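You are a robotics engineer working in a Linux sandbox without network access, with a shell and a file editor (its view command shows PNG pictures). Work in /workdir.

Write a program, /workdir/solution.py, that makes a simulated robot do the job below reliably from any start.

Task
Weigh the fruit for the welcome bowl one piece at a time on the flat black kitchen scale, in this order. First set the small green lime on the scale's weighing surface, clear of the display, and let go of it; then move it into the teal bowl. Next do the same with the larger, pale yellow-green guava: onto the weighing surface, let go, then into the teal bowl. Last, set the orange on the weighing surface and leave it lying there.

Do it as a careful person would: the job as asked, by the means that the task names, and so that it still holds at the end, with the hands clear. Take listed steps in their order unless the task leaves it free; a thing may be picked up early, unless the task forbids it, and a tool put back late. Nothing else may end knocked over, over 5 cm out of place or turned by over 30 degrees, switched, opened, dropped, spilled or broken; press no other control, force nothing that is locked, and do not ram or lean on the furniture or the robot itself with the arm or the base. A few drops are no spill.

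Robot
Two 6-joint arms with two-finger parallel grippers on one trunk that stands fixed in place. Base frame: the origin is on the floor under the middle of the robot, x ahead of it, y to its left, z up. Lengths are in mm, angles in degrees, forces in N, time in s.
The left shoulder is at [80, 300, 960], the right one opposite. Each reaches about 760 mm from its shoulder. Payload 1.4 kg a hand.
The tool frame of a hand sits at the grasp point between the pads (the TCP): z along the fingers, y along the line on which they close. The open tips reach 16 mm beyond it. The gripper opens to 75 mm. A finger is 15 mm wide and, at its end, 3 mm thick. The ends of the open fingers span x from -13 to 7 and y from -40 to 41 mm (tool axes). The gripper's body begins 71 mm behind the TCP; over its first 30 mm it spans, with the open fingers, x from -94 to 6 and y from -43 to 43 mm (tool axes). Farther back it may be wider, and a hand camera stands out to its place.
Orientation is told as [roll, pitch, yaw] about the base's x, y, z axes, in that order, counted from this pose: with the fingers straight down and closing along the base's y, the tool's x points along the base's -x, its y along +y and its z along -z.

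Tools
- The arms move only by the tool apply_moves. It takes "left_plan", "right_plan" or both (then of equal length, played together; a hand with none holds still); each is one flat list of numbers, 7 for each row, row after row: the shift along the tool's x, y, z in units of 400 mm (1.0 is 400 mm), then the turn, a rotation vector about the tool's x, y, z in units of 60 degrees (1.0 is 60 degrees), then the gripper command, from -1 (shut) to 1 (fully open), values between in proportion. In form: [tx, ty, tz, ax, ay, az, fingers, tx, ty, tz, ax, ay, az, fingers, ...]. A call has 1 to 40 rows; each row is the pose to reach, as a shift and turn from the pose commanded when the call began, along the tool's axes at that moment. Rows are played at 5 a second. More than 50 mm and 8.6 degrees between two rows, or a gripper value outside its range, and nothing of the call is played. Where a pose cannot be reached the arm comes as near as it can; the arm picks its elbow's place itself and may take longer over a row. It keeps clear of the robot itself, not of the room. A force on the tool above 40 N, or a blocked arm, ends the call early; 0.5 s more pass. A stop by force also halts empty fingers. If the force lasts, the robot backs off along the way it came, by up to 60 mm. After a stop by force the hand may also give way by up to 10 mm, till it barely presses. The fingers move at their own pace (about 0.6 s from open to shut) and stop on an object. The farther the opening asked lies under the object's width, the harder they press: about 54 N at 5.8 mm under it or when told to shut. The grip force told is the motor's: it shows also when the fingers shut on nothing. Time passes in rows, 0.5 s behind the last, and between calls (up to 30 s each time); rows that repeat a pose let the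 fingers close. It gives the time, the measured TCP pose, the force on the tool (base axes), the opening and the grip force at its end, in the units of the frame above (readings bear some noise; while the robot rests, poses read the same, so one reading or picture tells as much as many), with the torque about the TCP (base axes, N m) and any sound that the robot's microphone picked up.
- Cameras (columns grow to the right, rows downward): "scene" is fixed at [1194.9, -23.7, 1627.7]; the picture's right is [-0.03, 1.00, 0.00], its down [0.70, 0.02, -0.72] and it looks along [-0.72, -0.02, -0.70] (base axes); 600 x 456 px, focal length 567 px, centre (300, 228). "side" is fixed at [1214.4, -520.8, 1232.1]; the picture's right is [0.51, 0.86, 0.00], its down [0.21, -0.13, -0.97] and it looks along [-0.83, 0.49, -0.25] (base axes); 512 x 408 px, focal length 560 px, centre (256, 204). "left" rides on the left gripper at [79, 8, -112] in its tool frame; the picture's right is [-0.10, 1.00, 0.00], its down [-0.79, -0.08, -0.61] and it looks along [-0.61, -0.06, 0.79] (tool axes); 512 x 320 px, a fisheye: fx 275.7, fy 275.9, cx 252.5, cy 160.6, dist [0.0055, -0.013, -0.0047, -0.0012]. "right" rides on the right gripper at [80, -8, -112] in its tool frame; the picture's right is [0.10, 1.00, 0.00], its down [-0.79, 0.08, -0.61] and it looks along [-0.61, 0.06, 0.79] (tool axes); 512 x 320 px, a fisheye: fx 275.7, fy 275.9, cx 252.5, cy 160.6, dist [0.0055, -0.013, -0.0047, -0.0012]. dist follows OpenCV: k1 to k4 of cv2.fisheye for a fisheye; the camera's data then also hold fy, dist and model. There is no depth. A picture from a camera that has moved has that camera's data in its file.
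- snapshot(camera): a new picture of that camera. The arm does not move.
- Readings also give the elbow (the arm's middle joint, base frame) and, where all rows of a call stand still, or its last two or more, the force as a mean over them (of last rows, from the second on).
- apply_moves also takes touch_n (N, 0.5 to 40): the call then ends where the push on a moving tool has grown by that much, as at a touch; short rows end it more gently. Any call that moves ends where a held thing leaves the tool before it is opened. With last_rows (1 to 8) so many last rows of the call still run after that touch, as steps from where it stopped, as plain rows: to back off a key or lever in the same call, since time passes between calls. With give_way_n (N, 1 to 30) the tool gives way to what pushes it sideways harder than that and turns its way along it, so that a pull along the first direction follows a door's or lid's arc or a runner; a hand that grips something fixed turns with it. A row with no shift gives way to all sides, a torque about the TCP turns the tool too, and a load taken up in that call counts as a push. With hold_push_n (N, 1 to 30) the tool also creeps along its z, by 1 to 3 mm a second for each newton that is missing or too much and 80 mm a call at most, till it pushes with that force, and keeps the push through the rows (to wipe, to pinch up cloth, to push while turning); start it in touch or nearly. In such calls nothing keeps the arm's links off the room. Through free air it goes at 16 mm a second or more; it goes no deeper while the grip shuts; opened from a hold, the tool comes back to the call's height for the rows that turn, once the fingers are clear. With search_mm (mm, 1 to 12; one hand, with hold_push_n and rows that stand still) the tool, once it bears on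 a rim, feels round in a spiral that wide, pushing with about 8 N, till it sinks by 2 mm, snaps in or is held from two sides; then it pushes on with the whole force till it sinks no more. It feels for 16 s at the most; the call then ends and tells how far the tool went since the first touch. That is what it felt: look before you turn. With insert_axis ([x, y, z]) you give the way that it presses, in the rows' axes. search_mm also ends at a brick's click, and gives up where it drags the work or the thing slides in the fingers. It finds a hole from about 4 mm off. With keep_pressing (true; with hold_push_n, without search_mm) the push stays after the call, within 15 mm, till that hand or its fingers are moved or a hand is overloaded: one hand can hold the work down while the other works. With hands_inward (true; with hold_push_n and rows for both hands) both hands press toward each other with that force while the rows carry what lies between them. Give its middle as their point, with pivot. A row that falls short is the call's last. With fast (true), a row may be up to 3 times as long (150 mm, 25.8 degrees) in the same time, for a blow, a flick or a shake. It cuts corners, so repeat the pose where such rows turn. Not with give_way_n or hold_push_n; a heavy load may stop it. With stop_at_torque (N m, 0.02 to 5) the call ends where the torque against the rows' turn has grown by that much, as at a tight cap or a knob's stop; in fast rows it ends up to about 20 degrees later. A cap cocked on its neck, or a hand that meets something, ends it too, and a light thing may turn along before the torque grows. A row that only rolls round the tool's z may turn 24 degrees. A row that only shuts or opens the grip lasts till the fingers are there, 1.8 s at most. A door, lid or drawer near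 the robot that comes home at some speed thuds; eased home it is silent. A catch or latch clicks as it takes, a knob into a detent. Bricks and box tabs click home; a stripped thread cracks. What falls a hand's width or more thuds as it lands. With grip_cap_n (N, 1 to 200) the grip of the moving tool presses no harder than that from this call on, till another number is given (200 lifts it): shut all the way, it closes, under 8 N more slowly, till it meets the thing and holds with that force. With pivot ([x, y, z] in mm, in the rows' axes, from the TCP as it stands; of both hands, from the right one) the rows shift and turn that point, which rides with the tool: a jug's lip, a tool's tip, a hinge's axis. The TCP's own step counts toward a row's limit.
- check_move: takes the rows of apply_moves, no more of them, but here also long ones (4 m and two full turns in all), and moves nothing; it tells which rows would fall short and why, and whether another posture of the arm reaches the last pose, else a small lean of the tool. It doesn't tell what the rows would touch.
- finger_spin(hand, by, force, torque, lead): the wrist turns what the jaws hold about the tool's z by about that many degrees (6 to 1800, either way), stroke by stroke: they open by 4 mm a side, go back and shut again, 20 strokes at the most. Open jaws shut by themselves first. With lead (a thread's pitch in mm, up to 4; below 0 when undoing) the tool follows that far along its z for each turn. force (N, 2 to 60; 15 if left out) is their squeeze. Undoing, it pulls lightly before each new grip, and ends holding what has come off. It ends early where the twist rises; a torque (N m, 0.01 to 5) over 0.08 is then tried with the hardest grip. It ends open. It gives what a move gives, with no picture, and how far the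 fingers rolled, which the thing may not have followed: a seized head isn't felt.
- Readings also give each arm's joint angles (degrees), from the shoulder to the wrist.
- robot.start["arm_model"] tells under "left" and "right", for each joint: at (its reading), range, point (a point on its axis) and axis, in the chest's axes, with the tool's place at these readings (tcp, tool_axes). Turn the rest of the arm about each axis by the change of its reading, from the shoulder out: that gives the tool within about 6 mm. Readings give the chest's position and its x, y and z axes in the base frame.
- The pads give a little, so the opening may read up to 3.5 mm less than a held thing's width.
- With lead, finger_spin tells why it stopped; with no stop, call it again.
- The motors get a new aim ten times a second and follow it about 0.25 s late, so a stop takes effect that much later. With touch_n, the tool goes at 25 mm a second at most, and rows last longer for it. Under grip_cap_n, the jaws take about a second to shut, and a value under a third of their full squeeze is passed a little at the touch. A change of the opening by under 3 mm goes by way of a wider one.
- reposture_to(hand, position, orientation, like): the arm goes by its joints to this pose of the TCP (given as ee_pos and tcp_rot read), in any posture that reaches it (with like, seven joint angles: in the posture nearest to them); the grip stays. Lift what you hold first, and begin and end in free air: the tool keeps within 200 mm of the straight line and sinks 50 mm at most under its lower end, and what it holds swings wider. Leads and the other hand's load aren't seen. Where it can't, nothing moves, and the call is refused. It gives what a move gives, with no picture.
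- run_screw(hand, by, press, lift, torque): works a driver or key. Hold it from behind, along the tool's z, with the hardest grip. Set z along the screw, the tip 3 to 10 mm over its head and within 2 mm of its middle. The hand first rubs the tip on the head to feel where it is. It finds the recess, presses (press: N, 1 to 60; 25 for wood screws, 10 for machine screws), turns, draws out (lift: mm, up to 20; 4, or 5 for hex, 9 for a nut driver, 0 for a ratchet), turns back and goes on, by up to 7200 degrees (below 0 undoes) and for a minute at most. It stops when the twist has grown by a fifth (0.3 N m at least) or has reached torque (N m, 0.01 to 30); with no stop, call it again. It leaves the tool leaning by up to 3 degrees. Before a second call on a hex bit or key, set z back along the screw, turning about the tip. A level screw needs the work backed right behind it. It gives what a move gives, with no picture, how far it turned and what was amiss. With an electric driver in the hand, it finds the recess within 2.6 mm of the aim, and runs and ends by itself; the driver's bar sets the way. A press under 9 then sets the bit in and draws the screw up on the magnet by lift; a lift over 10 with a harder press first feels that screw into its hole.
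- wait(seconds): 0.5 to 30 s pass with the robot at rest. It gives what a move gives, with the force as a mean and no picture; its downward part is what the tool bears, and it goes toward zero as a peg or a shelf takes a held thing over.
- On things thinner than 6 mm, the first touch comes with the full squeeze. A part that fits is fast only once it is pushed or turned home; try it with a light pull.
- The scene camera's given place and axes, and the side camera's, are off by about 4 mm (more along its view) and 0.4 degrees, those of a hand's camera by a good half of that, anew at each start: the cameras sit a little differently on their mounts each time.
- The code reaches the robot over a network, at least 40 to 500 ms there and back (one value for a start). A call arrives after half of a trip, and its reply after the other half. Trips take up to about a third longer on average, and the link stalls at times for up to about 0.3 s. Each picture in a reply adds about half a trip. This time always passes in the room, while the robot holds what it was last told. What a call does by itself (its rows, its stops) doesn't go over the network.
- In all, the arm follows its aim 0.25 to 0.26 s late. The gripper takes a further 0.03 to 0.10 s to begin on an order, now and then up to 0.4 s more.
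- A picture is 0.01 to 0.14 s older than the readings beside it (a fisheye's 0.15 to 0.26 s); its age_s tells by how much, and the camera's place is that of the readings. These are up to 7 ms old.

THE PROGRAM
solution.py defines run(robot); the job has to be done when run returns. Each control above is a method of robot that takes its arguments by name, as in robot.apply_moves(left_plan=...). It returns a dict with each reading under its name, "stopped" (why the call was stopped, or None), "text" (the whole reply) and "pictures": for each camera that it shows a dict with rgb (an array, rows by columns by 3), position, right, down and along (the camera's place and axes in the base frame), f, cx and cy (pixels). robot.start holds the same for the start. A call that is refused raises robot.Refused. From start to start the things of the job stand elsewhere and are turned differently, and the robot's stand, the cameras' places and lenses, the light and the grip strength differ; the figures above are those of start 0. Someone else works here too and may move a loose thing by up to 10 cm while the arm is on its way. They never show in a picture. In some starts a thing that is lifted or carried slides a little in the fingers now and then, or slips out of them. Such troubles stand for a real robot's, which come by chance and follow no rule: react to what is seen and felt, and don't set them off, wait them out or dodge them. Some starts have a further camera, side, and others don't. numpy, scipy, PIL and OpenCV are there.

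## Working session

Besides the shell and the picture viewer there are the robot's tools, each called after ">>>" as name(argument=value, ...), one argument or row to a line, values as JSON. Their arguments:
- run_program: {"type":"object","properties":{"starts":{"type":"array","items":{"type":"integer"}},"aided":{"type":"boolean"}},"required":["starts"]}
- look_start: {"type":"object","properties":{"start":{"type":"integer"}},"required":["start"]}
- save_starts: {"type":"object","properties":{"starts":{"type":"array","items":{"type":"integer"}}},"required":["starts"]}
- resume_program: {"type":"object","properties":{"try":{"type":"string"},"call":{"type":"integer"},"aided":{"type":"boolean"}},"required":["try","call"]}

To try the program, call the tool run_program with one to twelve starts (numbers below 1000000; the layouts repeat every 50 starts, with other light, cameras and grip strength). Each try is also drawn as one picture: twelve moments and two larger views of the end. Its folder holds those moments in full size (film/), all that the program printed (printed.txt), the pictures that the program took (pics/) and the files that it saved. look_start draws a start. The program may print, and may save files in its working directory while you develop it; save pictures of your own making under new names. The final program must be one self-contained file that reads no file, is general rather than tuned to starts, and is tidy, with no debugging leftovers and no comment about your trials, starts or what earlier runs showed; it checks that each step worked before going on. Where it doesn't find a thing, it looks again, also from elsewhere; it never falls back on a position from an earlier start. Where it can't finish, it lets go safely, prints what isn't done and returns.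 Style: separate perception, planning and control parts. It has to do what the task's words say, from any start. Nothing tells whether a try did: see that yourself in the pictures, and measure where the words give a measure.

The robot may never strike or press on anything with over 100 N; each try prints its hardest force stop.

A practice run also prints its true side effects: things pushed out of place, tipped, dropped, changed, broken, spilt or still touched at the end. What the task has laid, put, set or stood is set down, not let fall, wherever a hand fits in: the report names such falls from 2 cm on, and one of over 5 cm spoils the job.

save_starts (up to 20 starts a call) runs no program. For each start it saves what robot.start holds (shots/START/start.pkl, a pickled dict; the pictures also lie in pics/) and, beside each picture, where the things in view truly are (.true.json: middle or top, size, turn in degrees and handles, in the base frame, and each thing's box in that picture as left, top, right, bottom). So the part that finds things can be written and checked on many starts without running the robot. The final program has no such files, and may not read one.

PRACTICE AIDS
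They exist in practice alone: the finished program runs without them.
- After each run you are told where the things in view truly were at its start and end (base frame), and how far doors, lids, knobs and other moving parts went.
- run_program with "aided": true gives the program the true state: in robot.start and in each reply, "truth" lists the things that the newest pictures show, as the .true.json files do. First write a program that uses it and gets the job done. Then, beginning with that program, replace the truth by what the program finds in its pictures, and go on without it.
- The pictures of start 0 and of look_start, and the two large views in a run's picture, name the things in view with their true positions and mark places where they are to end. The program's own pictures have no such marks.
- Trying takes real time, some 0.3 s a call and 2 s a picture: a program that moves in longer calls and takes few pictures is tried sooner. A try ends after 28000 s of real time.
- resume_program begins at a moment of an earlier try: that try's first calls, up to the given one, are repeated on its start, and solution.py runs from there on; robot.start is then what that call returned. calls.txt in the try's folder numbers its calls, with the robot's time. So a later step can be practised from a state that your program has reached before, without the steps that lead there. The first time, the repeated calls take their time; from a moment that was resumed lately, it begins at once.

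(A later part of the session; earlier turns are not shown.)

```bash
cd /workdir && cat parts/p2_view.py parts/p3_belief.py
```

```text
# ======================================================================================
# Perception: pictures and outlines
# ======================================================================================

class View:
    """A picture with its lens, the camera's pose and how much each pixel is like each thing."""

    COUNTER_COLOUR = np.array([0.72, 0.536, 0.374])

    def __init__(self, name, picture):
        self.name = name
        self.raw = picture["rgb"].astype(np.float32) / 255
        self.size = np.array(self.raw.shape[1::-1])
        self.f = float(picture["f"])
        self.focal = np.array([self.f, picture.get("fy", self.f)])
        self.centre = np.array([picture["cx"], picture["cy"]]) - 0.5
        self.dist = picture["dist"] if picture.get("model") == "fisheye" else None
        self.position = np.array(picture["position"], float)
        self.axes = Rotation.from_matrix(np.array([picture[k] for k in ("right", "down", "along")]).T).as_matrix()
        self.given = self.position, self.axes
        self.hidden = np.zeros(self.raw.shape[:2], np.uint8)
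        self.screens = {}    # places of things that may stand before others

    def stretch(self, angle):
        return 1 + sum(k * angle ** (2 * i + 2) for i, k in enumerate(self.dist))

    def project(self, points):
        local = (points - self.position) @ self.axes
        if self.dist is None:
            flat = local[..., :2] / np.maximum(local[..., 2:], 1e-6)
        else:
            across = np.linalg.norm(local[..., :2], axis=-1, keepdims=True) + 1e-9
            angle = np.arctan2(across, local[..., 2:])
            flat = local[..., :2] / across * angle * self.stretch(np.minimum(angle, 1.3))
        return self.centre + self.focal * flat

    def rays(self, pixels):
        flat = (np.asarray(pixels, float) - self.centre) / self.focal
        bent = np.linalg.norm(flat, axis=-1, keepdims=True) + 1e-9
        angle = np.arctan(bent)
        for _ in range(0 if self.dist is None else 8):
            angle = bent / self.stretch(angle)
        return np.concatenate([flat / bent * np.sin(angle), np.cos(angle)], -1) @ self.axes.T

    def sample(self, image, pixels):
        return map_coordinates(image, np.moveaxis(pixels, -1, 0)[::-1], order=1, mode="nearest")

    def shows(self, pixels):
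        inside = ((pixels > 2) & (pixels < self.size - 3)).all(-1)
        return inside & (self.sample(self.hidden, pixels) == 0)

    def screened(self, points, kind):
        """Which points of a thing lie behind other things."""
        toward = self.position - points
        distance = np.linalg.norm(toward, axis=-1, keepdims=True)
        lines = points + np.minimum(np.arange(14, 300, 3.0)[:, None, None], distance - 30) / distance * toward
        behind = np.full(len(points), False)
        for name, place in self.screens.items():
            if name != kind:
                behind |= distance_to(name, lines - place).min(0) < 2
        return behind

    def hide(self, centres, radii, slack):
        """Mark the pixels that these balls may cover."""
        for centre, radius in zip(centres, radii):
            if (centre - self.position) @ self.axes[:, 2] > 1.5 * radius:
                pixels = self.project(ball_outline(centre, self.position, radius + slack, 16))
                cv2.fillConvexPoly(self.hidden, np.clip(pixels, -2000, 2000).astype(np.int32), 1)

    def balance(self, gains):
        """Even out colour cast and exposure by the counter, and grade the pixels. Gives the gains."""
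        grid = np.array([[x, y, COUNTER_Z] for x in range(420, 900, 12) for y in range(-450, 450, 12)])
        pixels = self.project(grid)
        pixels = pixels[self.shows(pixels) & (unit(grid - self.position)[:, 2] < -0.35)].astype(int)
        wood = self.raw[pixels[:, 1], pixels[:, 0]]
        red, green, blue = (wood * gains).T
        wood = wood[(red > 1.1 * green) & (green > 0.2) & (blue > 0.42 * green)]
        if len(wood) > 60:
            unclipped = wood[wood[:, 0] <= max(0.98, np.percentile(wood[:, 0], 10))]
            gains = self.COUNTER_COLOUR / (np.median(unclipped / unclipped[:, 1:2], 0) * np.median(wood[:, 1]))
        self.rgb = self.raw * np.float32(gains)
        if gains[0] < 0.85 * gains[1]:
            clipped = self.raw[..., 0] > 0.97
            self.rgb[..., 0] = np.maximum(self.rgb[..., 0], clipped * self.rgb[..., 1] / 0.76)
        self.rgb = cv2.GaussianBlur(self.rgb, (0, 0), 0.7)
        hue, sat, val = cv2.split(cv2.cvtColor(self.rgb, cv2.COLOR_RGB2HSV))
        hue = (hue + 60) % 360 - 60
        lit = ramp(val, 0.1, 0.18)
        dark = ramp(val, 0.48, 0.3) * ramp(sat, 0.75, 0.62)
        self.like = {
            "orange": ramp(sat, 0.56, 0.72) * ramp(hue, 18, 24) * ramp(hue, 48, 43) * ramp(val, 0.2, 0.35),
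            "guava": ramp(sat, 0.3, 0.45) * ramp(hue, 33, 41) * ramp(hue, 70, 64) * ramp(val, 0.2, 0.3),
            "lime": ramp(sat, 0.35, 0.52) * ramp(hue, 42, 58) * ramp(hue, 105, 92) * lit,
            "bowl": ramp(sat, 0.06, 0.14) * ramp(sat, 0.62, 0.5) * ramp(hue, 45, 80) * ramp(hue, 200, 185) * lit,
            "scale": dark * ramp(hue, 75, 55),
            "display": ramp(val, 0.28, 0.48),
            "bottle": ramp(hue, 21, 13) * ramp(hue, -30, -20) * ramp(sat, 0.15, 0.28) * ramp(sat, 0.76, 0.66)
            * ramp(val, 0.35, 0.48),
            "fingers": np.maximum(ramp(val, 0.5, 0.3), ramp(sat, 0.4, 0.25) * ramp(val, 0.85, 0.7)),
        }
        self.hue, self.sat, self.val = hue, sat, val
        rays = self.rays(np.stack(np.meshgrid(*(np.arange(1, n, 4) for n in self.size)), -1))
        ahead = self.position[0] + rays[..., 0] * (COUNTER_Z - self.position[2]) / np.minimum(rays[..., 2], -0.01)
        self.before_counter = cv2.resize(np.float32(ahead < COUNTER_FRONT + 10), tuple(self.size)) > 0.5
        return gains


def ball_outline(centre, eye, radius, count):
    """Points where lines from the eye touch a ball, counter-clockwise as the eye sees them."""
    distance = np.linalg.norm(eye - centre)
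    to_eye = (eye - centre) / distance
    a = unit(np.cross([0.1, 0.2, 1.0], to_eye))
    angle = np.linspace(0, 2 * np.pi, count, endpoint=False)[:, None]
    lift = min(radius / distance, 0.95)
    circle = a * np.cos(angle) + np.cross(to_eye, a) * np.sin(angle)
    return centre + radius * (lift * to_eye + np.sqrt(1 - lift ** 2) * circle)


def along_polygon(corners, count):
    closed = np.vstack([corners, corners[:1]])
    run = np.r_[0, np.cumsum(np.linalg.norm(np.diff(closed, axis=0), axis=1))]
    steps = (np.arange(count) + 0.5) / count * run[-1]
    return np.stack([np.interp(steps, run, column) for column in closed.T], -1)


def rounded_box(half, corner, count):
    arcs = [(half - corner) * signs + corner * np.array([np.cos(a), np.sin(a)])
            for k, signs in enumerate([(1, 1), (-1, 1), (-1, -1), (1, -1)])
            for a in (k + np.linspace(0, 1, 6)) * np.pi / 2]
    return along_polygon(np.array(arcs), count)


@dataclass
class Outline:
    """Edge points of a thing in its own frame, with the thing on their left as the eye sees them."""
    like: str
    points: np.ndarray
    tangents: np.ndarray
    tolerance: np.ndarray    # how far each may be from the true edge


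def loop(like, points, tolerance):
    return Outline(like, points, np.roll(points, -1, 0) - np.roll(points, 1, 0), np.zeros(len(points)) + tolerance)


# Stretches of an open finger's outline as the hand's camera sees it, in the tool frame.
FINGER_EDGES = np.array([[[7.7, 40.3, 8.8], [8.5, 43.6, -13.2]], [[8.8, 45.4, -19.2], [11.3, 56.3, -52.2]],
                         [[-8.5, 37.15, 9.8], [-26.5, 37.55, -12.2]], [[-28.5, 37.7, -14.2], [-38.5, 38, -28.2]]])


def outlines(kind, eye):
    if kind in FRUITS:
        fruit = FRUITS[kind]
        squash = np.array([1, 1, fruit.squash])
        points = ball_outline(np.zeros(3), eye / squash, fruit.radius, 48) * squash
        level = points[:, 2] / fruit.radius
        glare_or_shade = 1.5 * ramp(level, 0.25, 0.6) + 2.5 * ramp(level, -0.6, -0.9)
        return [loop(kind, points, np.hypot(fruit.roundness, glare_or_shade))]
    if kind == "bottle":
        return [loop(kind, ball_outline(UP * CAP_HEIGHT, eye, CAP_RADIUS, 24), 2.0)]
    if kind == "bowl":
        angle = np.linspace(0, 2 * np.pi, 72, endpoint=False)
        rim = np.c_[BOWL_RIM.mean() * np.cos(angle), BOWL_RIM.mean() * np.sin(angle), np.full(72, BOWL_HEIGHT - 0.5)]
        far = ((rim - eye) * rim)[:, :2].sum(1) > 0
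        return [loop(kind, rim, np.where(far, 1.8, 9.0))]
    if kind == "scale":
        top = loop(kind, np.c_[rounded_box(SCALE_HALF - 0.5, 16, 80), np.full(80, SCALE_HEIGHT)], 0.7)
        near = ((eye - top.points) * np.cross(top.tangents, UP)).sum(1) > 0
        top.points[near, 2], top.tolerance[near] = SCALE_HEIGHT / 3, 4.0
        display = np.c_[rounded_box(DISPLAY_HALF, 0.5, 20) + DISPLAY_CENTRE, np.full(20, SCALE_HEIGHT)]
        return [top, loop("display", display, 1.5)]
    steps = np.linspace(0, 1, 8)[:, None, None]
    points = (FINGER_EDGES[:, 0] * (1 - steps) + FINGER_EDGES[:, 1] * steps).reshape(-1, 3)
    tangents = np.tile((FINGER_EDGES[:, 1] - FINGER_EDGES[:, 0]) * [[1], [1], [-1], [-1]], (8, 1)) * -1
    return [Outline(kind, np.vstack([points, points * [1, -1, 1]]), np.vstack([tangents, tangents * [-1, 1, -1]]),
                    np.full(2 * len(points), 0.3))]


@dataclass
class Sighting:
    """A thing as one picture shows it: planes through the camera that touch its outline."""
    kind: str
    origin: np.ndarray       # where the outline alone puts it
    axes: np.ndarray
    points: np.ndarray       # in the thing's frame
    normals: np.ndarray      # in the camera's frame
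    sigma: np.ndarray
    support: float           # share of the whole outline that was found
    agreement: float         # share of its visible part that was found


def find_edges(view, outline, origin, axes, reach):
    """Search across an outline for where the thing's colour ends."""
    to_points = origin + outline.points @ axes.T - view.position
    rays = unit(to_points)
    normals = unit(np.cross(rays, outline.tangents @ axes.T))
    steps = np.arange(-2 * reach - 6, 2 * reach + 7) / 2
    pixels = view.project(view.position + rays[:, None] + normals[:, None] * steps[:, None] / view.f)
    like = view.sample(view.like[outline.like], pixels)
    drop = (like[:, :-12] + like[:, 3:-9] - like[:, 9:-3] - like[:, 12:]) / 2
    colour = np.stack([view.sample(view.rgb[..., k], pixels) for k in range(3)], -1)
    contrast = np.linalg.norm(colour[:, 7:-5] - colour[:, 5:-7], axis=-1)
    score = np.maximum(drop, 0) * contrast / (1 + (steps[6:-6] / reach) ** 2)
    rows, best = np.arange(len(rays)), score[:, 1:-1].argmax(1) + 1
    before, peak, after = (contrast[rows, best + k] for k in (-1, 0, 1))
    fine = np.clip((after - before) / np.maximum(2 * (2 * peak - before - after), 1e-4), -1.5, 1.5)
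    offset = (steps[6:-6][best] + fine / 2) / view.f
    visible, found = np.full(len(rays), True), (drop[rows, best] > 0.3) & (peak > 0.012)
    if outline.like != "fingers":
        visible = view.shows(pixels[:, len(steps) // 2]) & ~view.screened(view.position + to_points, outline.like)
        found &= visible & view.shows(pixels[rows, best + 6])
    sigma = np.hypot(0.5 / view.f, outline.tolerance / np.linalg.norm(to_points, axis=1))
    return outline.points, unit(normals - offset[:, None] * rays), sigma, visible, found


def fit_outline(view, kind, origin, axes, reach, height_slack):
    """Slide a thing's outline onto its edges in the picture, from a rough pose. None if they aren't there."""
    tilt = 0.04 if kind in ("scale", "bowl") else 1e-4
    stiffness = 1 / np.array([60, 60, height_slack, tilt, tilt, 0.2 if kind == "scale" else 1e-4]) ** 2
    moved = np.zeros(6)
    for span in (reach, reach, (reach + 3) // 2, 4, 3):
        parts = [find_edges(view, outline, origin, axes, span)
                 for outline in outlines(kind, (view.position - origin) @ axes)]
        points, normals, sigma, visible, found = (np.concatenate(column) for column in zip(*parts))
        if found.sum() < 8:
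            return None
        arms = points @ axes.T
        distance = np.linalg.norm(origin + arms - view.position, axis=1)
        miss = (normals * (origin + arms - view.position)).sum(1) / distance
        slopes = np.c_[normals, np.cross(arms, normals)] / distance[:, None]
        step = np.zeros(6)
        for scale in np.geomspace(span, 1.5, 5):
            left = (miss + slopes @ step) / sigma
            weights = found / sigma ** 2 / (1 + (left / scale) ** 2) ** 2
            step = -np.linalg.solve(slopes.T * weights @ slopes + np.diag(stiffness),
                                    slopes.T * weights @ miss + stiffness * moved)
        moved += step
        origin, axes = origin + step[:3], spin(step[3:]) @ axes
    good = found & (np.abs(miss + slopes @ step) < 2.2 * sigma)
    if good.sum() < 8:
        return None
    return Sighting(kind, origin, axes, points[good], normals[good] @ view.axes, sigma[good], good.mean(),
                    good.sum() / visible.sum())


def colour_blobs(view, kind):
    """Direction and angular radius of the largest patches of a thing's colour."""
    mask = ((view.like[kind] > 0.5) & (view.hidden == 0) & ~view.before_counter).astype(np.uint8)
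    mask = cv2.morphologyEx(mask, cv2.MORPH_OPEN, np.ones((3, 3), np.uint8))
    contours = cv2.findContours(mask, cv2.RETR_EXTERNAL, cv2.CHAIN_APPROX_NONE)[0]
    contours = [c for c in sorted(contours, key=cv2.contourArea, reverse=True)[:25] if cv2.contourArea(c) > 15]
    for contour in contours:
        patch = cv2.drawContours(np.zeros_like(mask), [contour], 0, 1, -1)
        _, depth, _, deepest = cv2.minMaxLoc(cv2.distanceTransform(patch, cv2.DIST_L2, 5))
        hull = cv2.convexHull(contour)
        shapes = [along_polygon(hull[:, 0].astype(float), 32)]
        if cv2.contourArea(hull) > 4.2 * depth ** 2:
            shapes.append(deepest + rounded_box(np.full(2, depth), depth, 32))
        for rays in map(view.rays, shapes):
            middle = unit(rays.mean(0))
            yield middle, np.percentile(np.arccos(np.clip(rays @ middle, -1, 1)), 70) + 0.5 / view.f


def search_flat(view, kind):
    """Rough places and headings of the scale or the bowl, from a top view of the plane of its top."""
    cell = 5.0
    x, y = np.meshgrid(np.arange(WORK_X[0] - 20, WORK_X[1], cell), np.arange(*WORK_Y, cell), indexing="ij")
    height = COUNTER_Z + (SCALE_HEIGHT if kind == "scale" else BOWL_HEIGHT)
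    if view.position[2] < height + 25:
        return []
    pixels = view.project(np.stack([x, y, np.full_like(x, height)], -1))
    top = np.float32((2 * view.sample(view.like[kind], pixels) - 1) * (view.shows(pixels) & (x > COUNTER_FRONT)))
    offsets = np.stack(np.meshgrid(*[np.arange(-32, 33) * cell] * 2, indexing="ij"), -1)
    found = []
    for heading in np.arange(0, 360, 10) * DEG if kind == "scale" else [0.0]:
< truncated lines 276-337 >
...ean)))
            slopes[:, slots] = self.arms[side].jacobian(q, self.arms[side].pose(q)[0])[:3] / 9.0
            self.mean, self.cov, _ = self.condition(self.mean, self.cov, slopes, np.zeros(3))

    def joint_error(self, side, q, mean=None):
        """What the true joint angles have beyond the motors' readings q."""
        values = (self.mean if mean is None else mean)[self.slots[side]]
        slopes = np.sin(np.cumsum(q[..., 1:4], -1) - [0, self.arms[side].straight, 0])
        loads = slopes @ np.array([[0.55, 0, 0], [0.35, 0.75, 0], [0.1, 0.25, 1.0]])
        error = values[:6] + values[9:] + np.zeros_like(q)
        error[..., 1:4] += values[6:9] * (loads - 0.5)
        return error

    def true_joints(self, side, q=None):
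        q = self.joints[side] if q is None else q
        return q + self.joint_error(side, q)

    def motor_joints(self, side, q):
        return q - self.joint_error(side, q - self.joint_error(side, q))

    def tool_pose(self, side):
        return self.arms[side].pose(self.true_joints(side))

    def note_reading(self, reply):
        for side in SIDES:
            q = self.arms[side].read(reply)
            kept = np.exp(-np.abs(q - self.joints[side]).max() / (10 * DEG))
            play = self.slots[side][9:]
            self.mean[play] *= kept
            self.cov[play, :] *= kept
            self.cov[:, play] *= kept
            self.cov[play, play] += (1 - kept ** 2) * self.JOINT_PLAY ** 2
            self.joints[side], self.openings[side] = q, reply[side + "_grip_width"]

    def seen_tool(self, view, mean):
        """The true pose of the hand that took a picture."""
        side, arm = view.name, self.arms[view.name]
        axes = view.given[1] @ self.mounts[side][1].T
        tcp = view.given[0] - axes @ self.mounts[side][0]
        q = self.joints[side]
        (read, true), (read_axes, true_axes) = arm.pose(np.stack([q, q + self.joint_error(side, q, mean)]))
        correction = true_axes @ read_axes.T
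        return true + correction @ (tcp - read), correction @ axes

    def frames(self, view, mean):
        """Origin and axes of the camera and of everything that it may show."""
        frames = {name: (mean[self.slots[name][:3]], turn(2, mean[self.slots[name][3]])) for name in THINGS}
        if view.name in SIDES:
            tcp, axes = frames["fingers"] = self.seen_tool(view, mean)
            error, (place, mount) = mean[self.slots[view.name + " mount"]], self.mounts[view.name]
            frames["camera"] = tcp + axes @ (place + error[:3]), axes @ spin(error[3:]) @ mount
        else:
            error = mean[self.slots[view.name]]
            frames["camera"] = view.given[0] + error[:3], spin(error[3:]) @ view.given[1]
        return frames

    # ---- the things

    def place(self, name):
        return self.mean[self.slots[name][:3]].copy()

    def heading(self, name):
        return self.mean[self.slots[name][3]]

    def on_scale(self, point):
        """A point's x and y in the scale's frame."""
        return ((point - self.place("scale")) @ turn(2, self.heading("scale")))[..., :2]

    def carrier(self, point):
        """What a fruit at this point lies on."""
        if "bowl" in self.known and np.linalg.norm((point - self.place("bowl"))[:2]) < BOWL_INSIDE:
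            return "bowl"
        if "scale" in self.known and (np.abs(self.on_scale(point)) < SCALE_HALF).all():
            return "scale"
        return "counter"

    def rest_height(self, name, point):
        """Height of a thing's origin when it rests at this point, and how well that is known."""
        if name not in FRUITS:
            return COUNTER_Z, 0.3
        fruit, carrier = FRUITS[name], self.carrier(point)
        if carrier == "bowl":
            gaps = np.linspace(-0.95, 0.95, 39) * fruit.radius
            spans = np.abs(np.linalg.norm((point - self.place("bowl"))[:2]) + gaps)
            over = np.sqrt(fruit.radius ** 2 - gaps ** 2) * fruit.height / fruit.radius
            return COUNTER_Z + (np.interp(spans, *BOWL_PROFILE.T) + over).max(), 4.0
        return COUNTER_Z + fruit.height + (SCALE_HEIGHT if carrier == "scale" else 0), fruit.roundness + 0.2

    def reset(self, mean, cov, name, origin, heading, spread):
        """Begin anew with a thing, at rest near this place."""
        slots = self.slots[name]
        height, height_spread = self.rest_height(name, origin)
        mean[slots] = [origin[0], origin[1], height, heading]
        cov[slots, :] = cov[:, slots] = 0
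        cov[slots, slots] = np.array([spread, spread, height_spread, 0.3]) ** 2

    def expect(self, name, origin, spread):
        self.reset(self.mean, self.cov, name, origin, self.heading(name), spread)
        self.known.add(name)

    def loosen(self, name, spread):
        slots = self.slots[name][:2]
        self.cov[slots, slots] += spread ** 2

    # ---- learning from a picture

    @staticmethod
    def condition(mean, cov, slopes, misses):
        """The Kalman update for misses of unit noise, and how surprising they were."""
        spread = slopes @ cov @ slopes.T + np.eye(len(misses))
        gain = np.linalg.solve(spread, slopes @ cov).T
        cov = cov - gain @ slopes @ cov
        return mean - gain @ misses, (cov + cov.T) / 2, misses @ np.linalg.solve(spread, misses)

    def misses(self, view, sightings, mean):
        frames = self.frames(view, mean)
        position, camera = frames["camera"]
        out = []
        for s in sightings:
            origin, axes = frames[s.kind]
            rays = unit(origin + s.points @ axes.T - position) @ camera
            independent = min(1.0, (20 if s.kind == "scale" else 10) * np.sqrt(s.support) / len(rays))
            weights = np.sqrt(independent) / s.sigma
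            miss = (rays * s.normals).sum(1) * weights
            if s.kind in FRUITS:
                by_size = weights * self.SIZE_DOUBT / np.linalg.norm(s.origin - view.position)
                miss -= unit(by_size) * (unit(by_size) @ miss) * (1 - 1 / np.sqrt(1 + by_size @ by_size))
            out.append(miss)
        return np.concatenate(out)

    def trial(self, view, sightings, shifted):
        """The filter after these sightings if the shifted things have moved, and its surprise."""
        prior, cov = self.mean.copy(), self.cov.copy()
        for s in sightings:
            if s.kind in shifted:
                self.reset(prior, cov, s.kind, s.origin, np.arctan2(s.axes[1, 0], s.axes[0, 0]), 150.0)
        blocks = [view.name, view.name + " mount"] + [s.kind for s in sightings]
        slots = np.concatenate([self.slots[name] for name in blocks if name in self.slots])
        mean = prior
        for _ in range(2):
            misses = self.misses(view, sightings, mean)
            slopes = np.zeros((len(misses), len(mean)))
            for k in slots:
                nudged = mean.copy()
                nudged[k] += 1e-5
                slopes[:, k] = (self.misses(view, sightings, nudged) - misses) / 1e-5
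            mean, new_cov, surprise = self.condition(prior, cov, slopes, misses + slopes @ (prior - mean))
        return mean, new_cov, surprise

    def open_view(self, name, picture):
        view = View(name, picture)
        view.position, view.axes = self.frames(view, self.mean)["camera"]
        if name in SIDES:
            tcp, axes = self.seen_tool(view, self.mean)
            for shape in hand_silhouettes(self.openings[name]):
                pixels = view.project(tcp + along_polygon(shape, 200) @ axes.T)
                cv2.fillPoly(view.hidden, [pixels.round().astype(np.int32)], 1)
            view.hidden = cv2.dilate(view.hidden, np.ones((7, 7), np.uint8))
        for side in SIDES:
            if side != name:
                view.hide(*self.arms[side].balls(self.true_joints(side), self.openings[side])[:2], slack=8)
        self.gains[name] = view.balance(self.gains.get(name, np.ones(3)))
        return view

    def guesses(self, view, name):
        """Rough poses at which a picture may show a thing, with how far to search in pixels."""
        if name in ("scale", "bowl"):
            return [(place, turn(2, heading), 10) for place, heading in search_flat(view, name)]
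        radius, lift = (FRUITS[name].radius, 0) if name in FRUITS else (CAP_RADIUS, CAP_HEIGHT)
        guesses = []
        for ray, size in colour_blobs(view, name):
            by_size = radius / np.sin(size)
            height = COUNTER_Z + (radius + 8 if name in FRUITS else lift)
            by_height = (height - view.position[2]) / ray[2] if ray[2] < -0.2 else np.inf
            distances = [by_height] if 0.8 < by_size / by_height < 2.0 else []
            if abs(view.position[2] + by_size * ray[2] - height) < 25 and view.name in SIDES:
                distances.append(by_size)
            for distance in distances:
                centre = view.position + distance * ray
                if WORK_X[0] < centre[0] < WORK_X[1] and WORK_Y[0] < centre[1] < WORK_Y[1]:
                    reach = int(np.clip(0.5 * radius / distance * view.f, 4, 16))
                    guesses.append((centre - lift * UP, np.eye(3), reach))
        return guesses[:8]

    @staticmethod
    def convincing(view, s):
        """How sure a sighting is, from its outline and from the colour inside it."""
        if s.kind == "bottle":
            shoulder = view.project(ball_outline(s.origin + UP * 68, view.position, 9.0, 16))
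            white = (view.sample(view.sat, shoulder) < 0.36) & (view.sample(view.val, shoulder) > 0.5)
            return s.support * s.agreement * (white.mean() > 0.4)
        if s.kind not in FRUITS:
            return s.support * s.agreement
        fruit = FRUITS[s.kind]
        middle = s.origin + UP * fruit.radius * 0.2
        points = np.vstack([ball_outline(middle, view.position, fruit.radius * k, 16) for k in (0.25, 0.5, 0.7)])
        pixels = view.project(points)
        pixels = pixels[view.shows(pixels) & ~view.screened(points, s.kind)]
        if len(pixels) < 10:
            return 0.0
        hue, sat = np.median(view.sample(view.hue, pixels)), np.percentile(view.sample(view.sat, pixels), 70)
        return s.support * s.agreement * (fruit.hues[0] < hue < fruit.hues[1] and sat > fruit.saturation)

    def sight(self, view, name, expected):
        """The best sighting of a thing in a picture, or None. It is sought first at the expected pose."""
        slack = 8.0 if view.name in SIDES else 3.0
        found = []
        if expected is not None:
            s = fit_outline(view, name, *expected, 8, slack)
            if s is not None and self.convincing(view, s) > 0.16:
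                found.append((self.convincing(view, s) + 0.25, s))
        lookalikes = name == "bottle" and name in self.known and view.name in SIDES
        if not lookalikes and (not found or found[0][1].agreement < 0.75):
            needed = 0.3 if name in FRUITS or name not in self.known else 0.45
            for origin, axes, reach in self.guesses(view, name):
                s = fit_outline(view, name, origin, axes, reach, slack)
                if s is not None and self.convincing(view, s) > needed:
                    if name not in self.known or np.linalg.norm(s.origin - self.place(name)) < self.MOVED_AT_MOST:
                        found.append((self.convincing(view, s), s))
        for _, s in sorted(found, key=lambda pair: -pair[0]):
            if self.trial(view, [s], {name})[2] < 30:
                return s
        return None

    def explain(self, view, sightings):
        """The filter after these sightings and those that it took in. As few things as will do are taken
        to have moved, and only on good evidence."""
        seen = {s.kind for s in sightings} & set(THINGS)
        shifted = seen - self.known
        best = self.trial(view, sightings, shifted)
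        floor = self.trial(view, sightings, seen)[2]
        while best[2] > floor + self.SURPRISE:
            options = {name: self.trial(view, sightings, shifted | {name}) for name in seen - shifted}
            name = min(options, key=lambda name: options[name][2])
            if options[name][2] > best[2] - self.SURPRISE:
                break
            if any(s.kind == name and s.support < self.SOLID_SUPPORT for s in sightings):
                rest = [s for s in sightings if s.kind != name]
                return self.explain(view, rest) if rest else (self.mean, self.cov, [])
            best = options[name]
            shifted.add(name)
        return best[0], best[1], sightings

    def learn(self, view, names):
        """Take in a picture. Gives the sightings by name."""
        fingers = []
        if view.name in SIDES and self.openings[view.name] > 74 and self.finger_sightings[view.name] < 3:
            s = fit_outline(view, "fingers", *self.seen_tool(view, self.mean), 10, 60.0)
            if s is not None and s.support > 0.6:
                self.finger_sightings[view.name] += 1
                fingers.append(s)
        mean, cov, seen = self.mean, self.cov, {}
        for _ in range(2):
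            frames, placed = self.frames(view, mean), (self.known | set(seen)) & set(names)
            view.screens = {name: frames[name][0] for name in placed - {"scale"}}
            sightings = [self.sight(view, name, frames[name] if name in placed else None) for name in names]
            sightings = [s for s in sightings if s is not None] + fingers
            if not sightings:
                return {}
            mean, cov, sightings = self.explain(view, sightings)
            seen = {s.kind: s for s in sightings if s.kind in THINGS}
            before = view.position, view.axes
            view.position, view.axes = self.frames(view, mean)["camera"]
            if np.linalg.norm(view.position - before[0]) < 4 and np.abs(view.axes - before[1]).max() < 0.7 * DEG:
                break
        riders = {name: self.carrier(self.place(name)) for name in self.known & set(FRUITS) & set(names) - set(seen)}
        before, self.mean, self.cov = self.mean, mean, cov
        for name, carrier in riders.items():
            if carrier in seen:
                shift = self.place(carrier) - before[self.slots[carrier][:3]]
                if np.linalg.norm(shift) > 15:
                    self.expect(name, before[self.slots[name][:3]] + shift, 15.0)
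        self.known |= set(seen)
        return seen


def hand_silhouettes(opening):
    """Polygons in the tool frame that cover the hand in its own camera's picture."""
    finger = np.array([[7, 0, 16], [7, 3, 16], [7, 6.5, -13], [10, 20, -53], [13, 21, -68], [-80, 21, -68],
                       [-80, 0, -68], [-44, 0, -31], [-29, 0, -9], [-7, 0, 17]], float) + [0, opening / 2, 0]
    body = np.array([[14, 62, -68], [14, -62, -68], [-10, -62, -125], [-10, 62, -125]], float)
    inner = finger[[0, 9, 8, 7, 6, 4]]
    face = np.vstack([finger[:5], [[14, opening / 2, -68]]])
    return [part * [1, sign, 1] for part in (inner, face) for sign in (1, -1)] + [body]
```

```bash
cd /workdir && sed -n 272,290p parts/p2_view.py; sed -n 1,55p parts/p3_belief.py; cat parts/p4_plan.py
```

```text
    top = np.float32((2 * view.sample(view.like[kind], pixels) - 1) * (view.shows(pixels) & (x > COUNTER_FRONT)))
    offsets = np.stack(np.meshgrid(*[np.arange(-32, 33) * cell] * 2, indexing="ij"), -1)
    found = []
    for heading in np.arange(0, 360, 10) * DEG if kind == "scale" else [0.0]:
        local = offsets @ turn(2, heading)[:2, :2]
        if kind == "scale":
            outside = (np.abs(local) - SCALE_HALF).max(-1)
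            display = (np.abs(local - DISPLAY_CENTRE) <= DISPLAY_HALF).all(-1)
        else:
            outside, display = np.linalg.norm(local, axis=-1) - BOWL_RIM.mean(), False
        kernel = np.float32(np.where(display, -3.0, (outside < 0) - 1.0 * ((outside > 0) & (outside < 25))))
        score = cv2.filter2D(top, -1, kernel / np.abs(kernel).sum(), borderType=cv2.BORDER_CONSTANT)
        at = np.unravel_index(score.argmax(), score.shape)
        found.append((score[at], np.array([x[at], y[at], COUNTER_Z]), heading))
    return [(place, heading) for score, place, heading in sorted(found, key=lambda c: -c[0])[:3] if score > 0.25]


# ======================================================================================
# Perception: what is known of the things, the cameras and the arms
# ======================================================================================

THINGS = ("scale", "bowl", "bottle", *FRUITS)


class Belief:
    """A Kalman filter over the places of the things and the errors of cameras and joints."""

    JOINT_ERROR = np.array([1.2, 3.0, 4.5, 4.0, 3.0, 3.0]) * DEG
    JOINT_FLEX = np.array([0.7, 0.7, 0.7]) * DEG
    JOINT_PLAY = np.array([0.2, 0.3, 0.4, 0.4, 0.3, 0.3]) * DEG
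    SIZE_DOUBT = 0.9         # of a fruit's radius as a picture shows it
    MOVED_AT_MOST = 170.0    # a known thing isn't sought farther than this from its place
    SURPRISE = 16.0          # chi squared from which a thing counts as moved
    SOLID_SUPPORT = 0.45     # the share of its outline that must show for that

    def __init__(self, start):
        self.arms = {side: Kinematics(start, side) for side in SIDES}
        spreads = {name: [4.0] * 3 + [0.4 * DEG] * 3 for name in ("scene", "side")}
        spreads.update({name: [300.0, 300.0, 0.3, 1.0] for name in THINGS})
        self.mounts, self.joints, self.openings = {}, {}, {}
        for side in SIDES:
            spreads[side] = np.r_[self.JOINT_ERROR, self.JOINT_FLEX, self.JOINT_PLAY]
            spreads[side + " mount"] = [2.5] * 3 + [0.25 * DEG] * 3
            tcp, axes = read_pose(start, side)
            view = View(side, start["pictures"][side])
            self.mounts[side] = (view.position - tcp) @ axes, axes.T @ view.axes
            self.joints[side] = self.arms[side].read(start)
            self.openings[side] = start[side + "_grip_width"]
        ends = np.cumsum([len(s) for s in spreads.values()])
        self.slots = {name: np.arange(end - len(s), end) for (name, s), end in zip(spreads.items(), ends)}
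        self.mean = np.zeros(ends[-1])
        self.cov = np.diag(np.concatenate(list(spreads.values())) ** 2)
        self.known = set()
        self.gains = {}
        self.finger_sightings = dict.fromkeys(SIDES, 0)
        for side in SIDES:
            self.expect_true_fingertips(side)

    # ---- the arms

    def expect_true_fingertips(self, side):
        """The joints' errors largely cancel at the fingertips in everyday postures."""
        slots = self.slots[side][:6]
        for posture in ([0, 10, 110, 60, 0, 0], [0, 30, 75, 50, 0, 0]):
            q = np.array(posture) * DEG
            slopes = np.zeros((3, len(self.mean)))
            slopes[:, slots] = self.arms[side].jacobian(q, self.arms[side].pose(q)[0])[:3] / 9.0
            self.mean, self.cov, _ = self.condition(self.mean, self.cov, slopes, np.zeros(3))

    def joint_error(self, side, q, mean=None):
        """What the true joint angles have beyond the motors' readings q."""
        values = (self.mean if mean is None else mean)[self.slots[side]]
# ======================================================================================
# Planning
# ======================================================================================

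class Room:
    """The counter and the known things on it as obstacles."""

    DOUBT = {"bottle": 8.0, "bowl": 0.0}
    FLANKS = (590.0, 415.0)    # the counter beyond this x and this far out to the sides isn't surveyed

    def __init__(self, belief, without=()):
        self.belief = belief
        self.places = {name: belief.place(name) for name in belief.known - set(without)}
        self.flank = max([self.FLANKS[1]] + [abs(belief.place(name)[1]) + 75 for name in without])

    def to_surfaces(self, points):
        over = points[..., 2] - COUNTER_Z
        distance = np.maximum(COUNTER_FRONT - points[..., 0], over)
        if "scale" in self.places:
            outside = np.concatenate([np.abs(self.belief.on_scale(points)) - SCALE_HALF,
                                      over[..., None] - SCALE_HEIGHT], -1)
            to_scale = np.linalg.norm(np.maximum(outside, 0), axis=-1) + np.minimum(outside.max(-1), 0)
            distance = np.minimum(distance, to_scale)
        return distance

    def to_things(self, points):
        distance = np.maximum(self.FLANKS[0] - points[..., 0], self.flank - np.abs(points[..., 1])) + 10
        for name, place in self.places.items():
            if name != "scale":
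                distance = np.minimum(distance, distance_to(name, points - place) - self.DOUBT.get(name, 2.0))
        return distance

    def to_all(self, points):
        return np.minimum(self.to_surfaces(points), self.to_things(points))

    def arm_gap(self, side, q, opening):
        """How clear an arm is of everything. The fingers may come closer than the rest."""
        centres, radii, is_finger = self.belief.arms[side].balls(q, opening)
        surfaces = (self.to_surfaces(centres) - radii) * np.where(is_finger, 3, 1)
        things = (self.to_things(centres) - radii) * np.where(is_finger, 2, 1)
        return np.minimum(surfaces, things).min(-1)


@dataclass
class Hold:
    """A fruit in a hand."""
    name: str
    offset: np.ndarray = None     # its middle in the tool frame
    upright: np.ndarray = None    # the direction that was up when it lay, in the tool frame


@dataclass
class Stance:
    """How a hand stands at a fruit. While a search runs, the arrays hold many stances."""
    side: str
    centre: np.ndarray       # of the fruit
    axes: np.ndarray
    offset: np.ndarray       # the fruit's middle in the tool frame
    way: np.ndarray          # from where the hand comes
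    opening: float
    numbers: np.ndarray      # what the search varied
    cost: float = 0.0

    def pose(self, back):
        return self.centre - act(self.axes, self.offset) + back * self.way, self.axes


def cheapest(cost, low, high, near=None):
    """The cheapest point in a box, by generations of samples drawn ever closer round the best ones."""
    random = np.random.default_rng(0)
    points = random.uniform(low, high, (500, len(low))) if near is None else np.clip(near, low, high)[None]
    costs = cost(points)
    for spread in np.geomspace(0.15, 0.012, 16) if near is None else np.geomspace(0.03, 0.01, 6):
        best = np.argsort(costs)[:8]
        children = points[random.choice(best, 140)]
        children += (points[random.choice(best, 140)] - points[random.choice(best, 140)]) * 0.6
        children += spread * (high - low) * random.normal(size=children.shape) * (random.random(children.shape) < 0.5)
        children = np.clip(children, low, high)
        points, costs = np.vstack([points[best], children]), np.r_[costs[best], cost(children)]
    return points[costs.argmin()], costs.min()


class Planner:
    """Finds stances and routes for the arms, in true joint angles."""

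    LEAST_BEND = 11 * DEG    # a straighter elbow doesn't hold its place
    LEAST_GAP = 4.0
    ROUTE_GAP = 30.0
    STRAINED = 45.0          # the cost from which a better stance is worth some work
    BARRED = 1000.0          # the cost from which a stance can't be used
    PICK_STAND_OFF = 100.0
    PUT_STAND_OFF = 55.0
    ROLL_STAND_OFF = 35.0
    EASY_REACH = 695.0       # from the arm's base
    FARTHEST_PICK = 745.0
    PAD_MIDDLE = np.array([-3.0, 0.0, 0.0])
    PAD_RANGE = np.array([[-5.0, 0.0, 0.0], [1.5, 0.0, 9.0]])
    TURN_RANGE = np.array([[0, -40, -100], [80, 40, 100]]) * DEG    # tilt, yaw and roll
    RISE = np.array([0, -1, 0, 1, 0, 0])    # the joints' motion that lifts the hand without turning it

    def __init__(self, belief):
        self.belief = belief

    def joints(self, side, tcp, axes):
        """Joint vectors for poses, and the elbow's bend, which is below zero where the arm can't take them."""
        arm = self.belief.arms[side]
        q = arm.solve(tcp, axes)
        motor = self.belief.motor_joints(side, q)
        bend = np.minimum(q[..., 2], motor[..., 2]) - arm.straight
        bend = bend - np.linalg.norm(arm.pose(q)[0] - tcp, axis=-1) * DEG / 2
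        return q, np.minimum(bend, 10 * (np.minimum(motor - arm.low, arm.high - motor).min(-1) - 2 * DEG))

    def strain(self, stance, room, distance, carried=None):
        """The cost of coming close to things and of stretching the arm on the way into stances."""
        back = np.array([0, 0.15, 0.35, 0.6, 1.0])[:, None] * distance
        tcp, axes = stance.pose(back[..., None])
        q, bend = self.joints(stance.side, tcp, axes)
        gap, bend = room.arm_gap(stance.side, q, stance.opening).min(0), bend.min(0)
        cost = 30 * (np.maximum(22 - gap, 0) / 18) ** 2 + 20 * (np.maximum(28 - bend / DEG, 0) / 17) ** 2
        breach = np.maximum(self.LEAST_GAP - gap, 0) + np.maximum(self.LEAST_BEND - bend, 0) / DEG
        if carried:
            fruit_gap = room.to_all(tcp + act(axes, stance.offset)) - FRUITS[carried].height
            cramped = np.maximum(np.minimum(0.25 * back, 8) - fruit_gap, 0).max(0)
            cost, breach = cost + 2 * cramped ** 2, breach + np.maximum(cramped - 7, 0)
        return cost + self.BARRED * ((breach > 0) + breach)

    def search(self, side, centres, offsets, turns, steepness, opening, cost, like):
        """The cheapest stance within the ranges, each given as its lowest and its highest, or None."""
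        def build(numbers):
            centre, offset, (tilt, yaw, roll, steep) = numbers[..., :3], numbers[..., 3:6], numbers.T[6:]
            axes = hand_axes(self.belief.arms[side].azimuth(centre) + yaw, tilt, roll)
            way = unit(steep[..., None] * UP - (1 - steep[..., None]) * axes[..., 2])
            return Stance(side, centre.copy(), axes, offset.copy(), way, opening, numbers)

        low, high = np.c_[centres, offsets, turns, steepness]
        numbers, least = cheapest(lambda numbers: cost(build(numbers)), low, high, like and like.numbers)
        if least < self.BARRED:
            return replace(build(numbers), cost=least)
        return like and self.search(side, centres, offsets, turns, steepness, opening, cost, None)

    def awkwardness(self, stance, hold):
        """The cost of a hand that is turned askew, or that holds a fruit otherwise than wished."""
        tilt, yaw, roll = stance.numbers.T[6:9] / DEG
        cost = ((tilt - 25) / 25) ** 2 + 3 * (yaw / 30) ** 2 + 4 * (roll / 90) ** 2 + 30 * stance.axes[:, 2, 1] ** 2
        cost += (stance.offset - (self.PAD_MIDDLE if hold.offset is None else hold.offset)) ** 2 @ [0.6, 0, 0.2]
        return cost if hold.upright is None else cost + 25 * (1 - stance.axes[:, 2] @ hold.upright)

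    def pick(self, side, hold, like=None):
        """A stance to take a fruit where it lies, so that it is then held about as wished."""
        room, place = Room(self.belief, [hold.name]), self.belief.place(hold.name)

        def cost(stance):
            askew = 3 * stance.numbers[:, 9]
            return self.strain(stance, room, self.PICK_STAND_OFF) + self.awkwardness(stance, hold) + askew

        opening = min(2 * FRUITS[hold.name].radius + 22, FULL_OPENING)
        return self.search(side, [place, place], self.PAD_RANGE, self.TURN_RANGE, [0, 0.3], opening, cost, like)

    def nearer_arm(self, name):
        return min(self.belief.arms.values(), key=lambda arm: arm.radius(self.belief.place(name)))

    def loose_fruit(self, besides):
        names = self.belief.known & set(FRUITS) - {besides}
        return [name for name in names if self.belief.carrier(self.belief.place(name)) == "counter"]

    def to_lane(self, name, points):
        """Distance, seen from above, from the line along which an arm reaches for a fruit."""
        lane = np.linspace(self.belief.place(name), self.nearer_arm(name).base, 100)[:50]
        return np.linalg.norm((points[..., None, :] - lane)[..., :2], axis=-1).min(-1)

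    def blocker(self, name, stance):
        """Another fruit that cramps a stance at this one or, with no stance, lies on the way to it; or None."""
        for other in self.loose_fruit(name):
            place = self.belief.place(other)
            if stance is None:
                gap = self.to_lane(name, place) - 90
            else:
                arm = self.belief.arms[stance.side]
                centres, radii, _ = arm.balls(arm.solve(*stance.pose(0)), stance.opening)
                gap = (distance_to(other, centres - place) - radii).min()
            if gap < 18:
                return other
        return None

    def landing(self, side, name, target):
        """The lowest and highest middles for a fruit that is set down at a target, and the cost of such middles."""
        belief, fruit, room = self.belief, FRUITS[name], Room(self.belief, [name])
        if target == "scale":
            middle = belief.place("scale") + turn(2, belief.heading("scale"))[:, :2] @ PAN_CENTRE
            middle[2] = belief.rest_height(name, middle)[0]
            return middle + [[-25, -25, 0], [25, 25, 0]], lambda centres: 0.03 * ((centres - middle) ** 2).sum(1)
        if target == "bowl":
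            middle = belief.place("bowl")
            middle[2] = belief.rest_height(name, middle)[0]

            def descent(centres):
                in_air, away = room.to_all(centres) - fruit.height, centres - middle
                at_rim = np.maximum(np.hypot(away[:, 0], away[:, 1]) - BOWL_INSIDE + 3, 0)
                return away[:, 2] ** 2 * (0.05 + 0.1 * ramp(in_air, 0, 12)) + 20 * at_rim ** 2

            return middle + [[-80, -80, 0], [40, 80, 38]], descent
        middle = np.array([COUNTER_FRONT + 110, belief.arms[side].base[1], COUNTER_Z + fruit.height])

        def crowding(centres):
            beside_scale = np.linalg.norm(np.maximum(np.abs(belief.on_scale(centres)) - SCALE_HALF, 0), axis=1)
            gaps = [beside_scale, room.to_things(centres)]
            gaps += [self.to_lane(other, centres) - 60 for other in self.loose_fruit(name)]
            short = np.maximum(fruit.radius + 50 - np.min(gaps, 0), 0)
            return 0.05 * short ** 2 + 0.0002 * ((centres - middle) ** 2).sum(1)

        return middle + [[-40, -190, 0], [60, 190, 0]], crowding

    def put(self, side, hold, target, like=None):
        """A stance to set a fruit down on the scale, in the bowl or out of the way on the counter."""
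        room, (centres, landing_cost) = Room(self.belief, [hold.name]), self.landing(side, hold.name, target)

        def cost(stance):
            strain = self.strain(stance, room, self.PUT_STAND_OFF, hold.name)
            return strain + self.awkwardness(stance, hold) + landing_cost(stance.centre) - 2 * stance.numbers[:, 9]

        opening = min(2 * FRUITS[hold.name].radius + (4 if target == "bowl" else 12), FULL_OPENING)
        offsets = self.PAD_RANGE if hold.offset is None else [hold.offset] * 2
        return self.search(side, centres, offsets, self.TURN_RANGE, [0.1, 0.8], opening, cost, like)

    def touches_down(self, name, stance):
        return Room(self.belief, [name]).to_all(stance.centre) < FRUITS[name].height + 3

    def move(self, name, target):
        """The stance to take a fruit with the arm and grip that can best bring it to the target, or None."""
        best, best_cost = None, np.inf
        for side in [self.nearer_arm(name).side] if target == "counter" else SIDES:
            if self.belief.arms[side].radius(self.belief.place(name)) < self.FARTHEST_PICK:
                put = self.put(side, Hold(name), target)
                wish = put and Hold(name, put.offset, put.axes[2] if target != "bowl" else None)
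                pick = put and self.pick(side, wish)
                if pick and pick.cost + put.cost < best_cost:
                    best, best_cost = pick, pick.cost + put.cost
        return best

    @staticmethod
    def stroke(axes, offset):
        """How far a finger can be drawn back over a fruit, which rolls half as far, and still lie on it."""
        return -2 * np.maximum(FINGERTIP - 6 - offset[..., 2:], 3) * unit(axes[..., 2] * [1, 1, 0])

    def roll(self, name, like=None):
        """A stance with the back of a shut finger on top of a far fruit, to roll it closer, or None."""
        room, place, arm = Room(self.belief, [name]), self.belief.place(name), self.nearer_arm(name)
        if arm.radius(place) < self.EASY_REACH:
            return None

        def cost(stance):
            tilt, yaw = stance.numbers.T[6:8] / DEG
            drawn = replace(stance, centre=stance.centre + self.stroke(stance.axes, stance.offset) - 4 * UP)
            strain = np.maximum(*(self.strain(end, room, self.ROLL_STAND_OFF) for end in (stance, drawn)))
            return strain + 3 * (stance.offset[:, 2] + 10) + yaw ** 2 / 8 + (tilt - 80) ** 2 / 10

        stances = []
        for sign in (1, -1) if like is None else [np.sign(like.numbers[8])]:
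            offsets = [[-3, -sign * (FRUITS[name].radius + 4), z] for z in (-10, FINGERTIP - 3)]
            turns = np.array([[65, -12, 90 * sign], [88, 12, 90 * sign]]) * DEG
            stances.append(self.search(arm.side, [place, place], offsets, turns, [1, 1], 0.0, cost, like))
        return min(filter(None, stances), key=lambda stance: stance.cost, default=None)

    def viewpoint(self, side, inward, radius, tilt):
        """Joints that hold the hand's camera over the counter; inward is the swing toward the middle."""
        arm = self.belief.arms[side]
        heading = inward * DEG * (1 if side == "right" else -1)
        tcp = arm.base + radius * turn(2, heading)[:, 0]
        tcp[2] = COUNTER_Z + 165
        return arm.solve(tcp, hand_axes(heading, tilt * DEG, 0.0))

    def lift(self, side, height):
        """A joint path that lifts the hand from where it is."""
        q, arm = self.belief.true_joints(side), self.belief.arms[side]
        return np.linspace(q, q + self.RISE * height / arm.radius(arm.chain(q)[0][2]), 3)

    def route(self, side, goal, hold):
        """A joint path from the present pose that arches as little as keeps it clear."""
        arm, start = self.belief.arms[side], self.belief.true_joints(side)
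        room = Room(self.belief, [hold.name] if hold else [])
        progress = np.linspace(0, 1, 31)
        lifts = np.arange(0, 41, 2.0)
        paths = start + np.outer(ease(progress), goal - start)
        paths = paths + lifts[:, None, None] * DEG * np.outer(np.sin(np.pi * progress), self.RISE)
        motor = np.clip(self.belief.motor_joints(side, paths), arm.low + 2 * DEG, arm.high - 2 * DEG)
        paths = self.belief.true_joints(side, motor)
        gaps = room.arm_gap(side, paths, self.belief.openings[side])
        tcp, axes = arm.pose(paths)
        if hold:
            gaps = np.minimum(gaps, room.to_all(tcp + act(axes, hold.offset)) - FRUITS[hold.name].radius)
        from_ends = [gaps[0, k] + 0.3 * np.linalg.norm((tcp - tcp[0, k])[..., :2], axis=-1) for k in (0, -1)]
        shortfall = np.maximum(np.minimum(self.ROUTE_GAP, np.minimum(*from_ends)) - gaps, 0).max(1)
        return paths[np.argmin(shortfall + 0.6 * lifts)]

    def reachable(self, side, pose):
        q, bend = self.joints(side, *pose)
        if bend < -2 * DEG:
            raise Setback("a pose is out of reach")
        shortage = max(self.LEAST_BEND - 2 * DEG - bend, 0)
        return q + shortage * np.array([0, -0.5, 1, -0.5, 0, 0]) * (q[2] < 45 * DEG)

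    def line(self, side, pose):
        """A joint path that takes the TCP straight to a pose nearby."""
        arm = self.belief.arms[side]
        points, axes = arm.pose(np.linspace(self.belief.true_joints(side), self.reachable(side, pose), 9))
        return arm.solve(np.linspace(points[0], points[-1], 9), axes)
```

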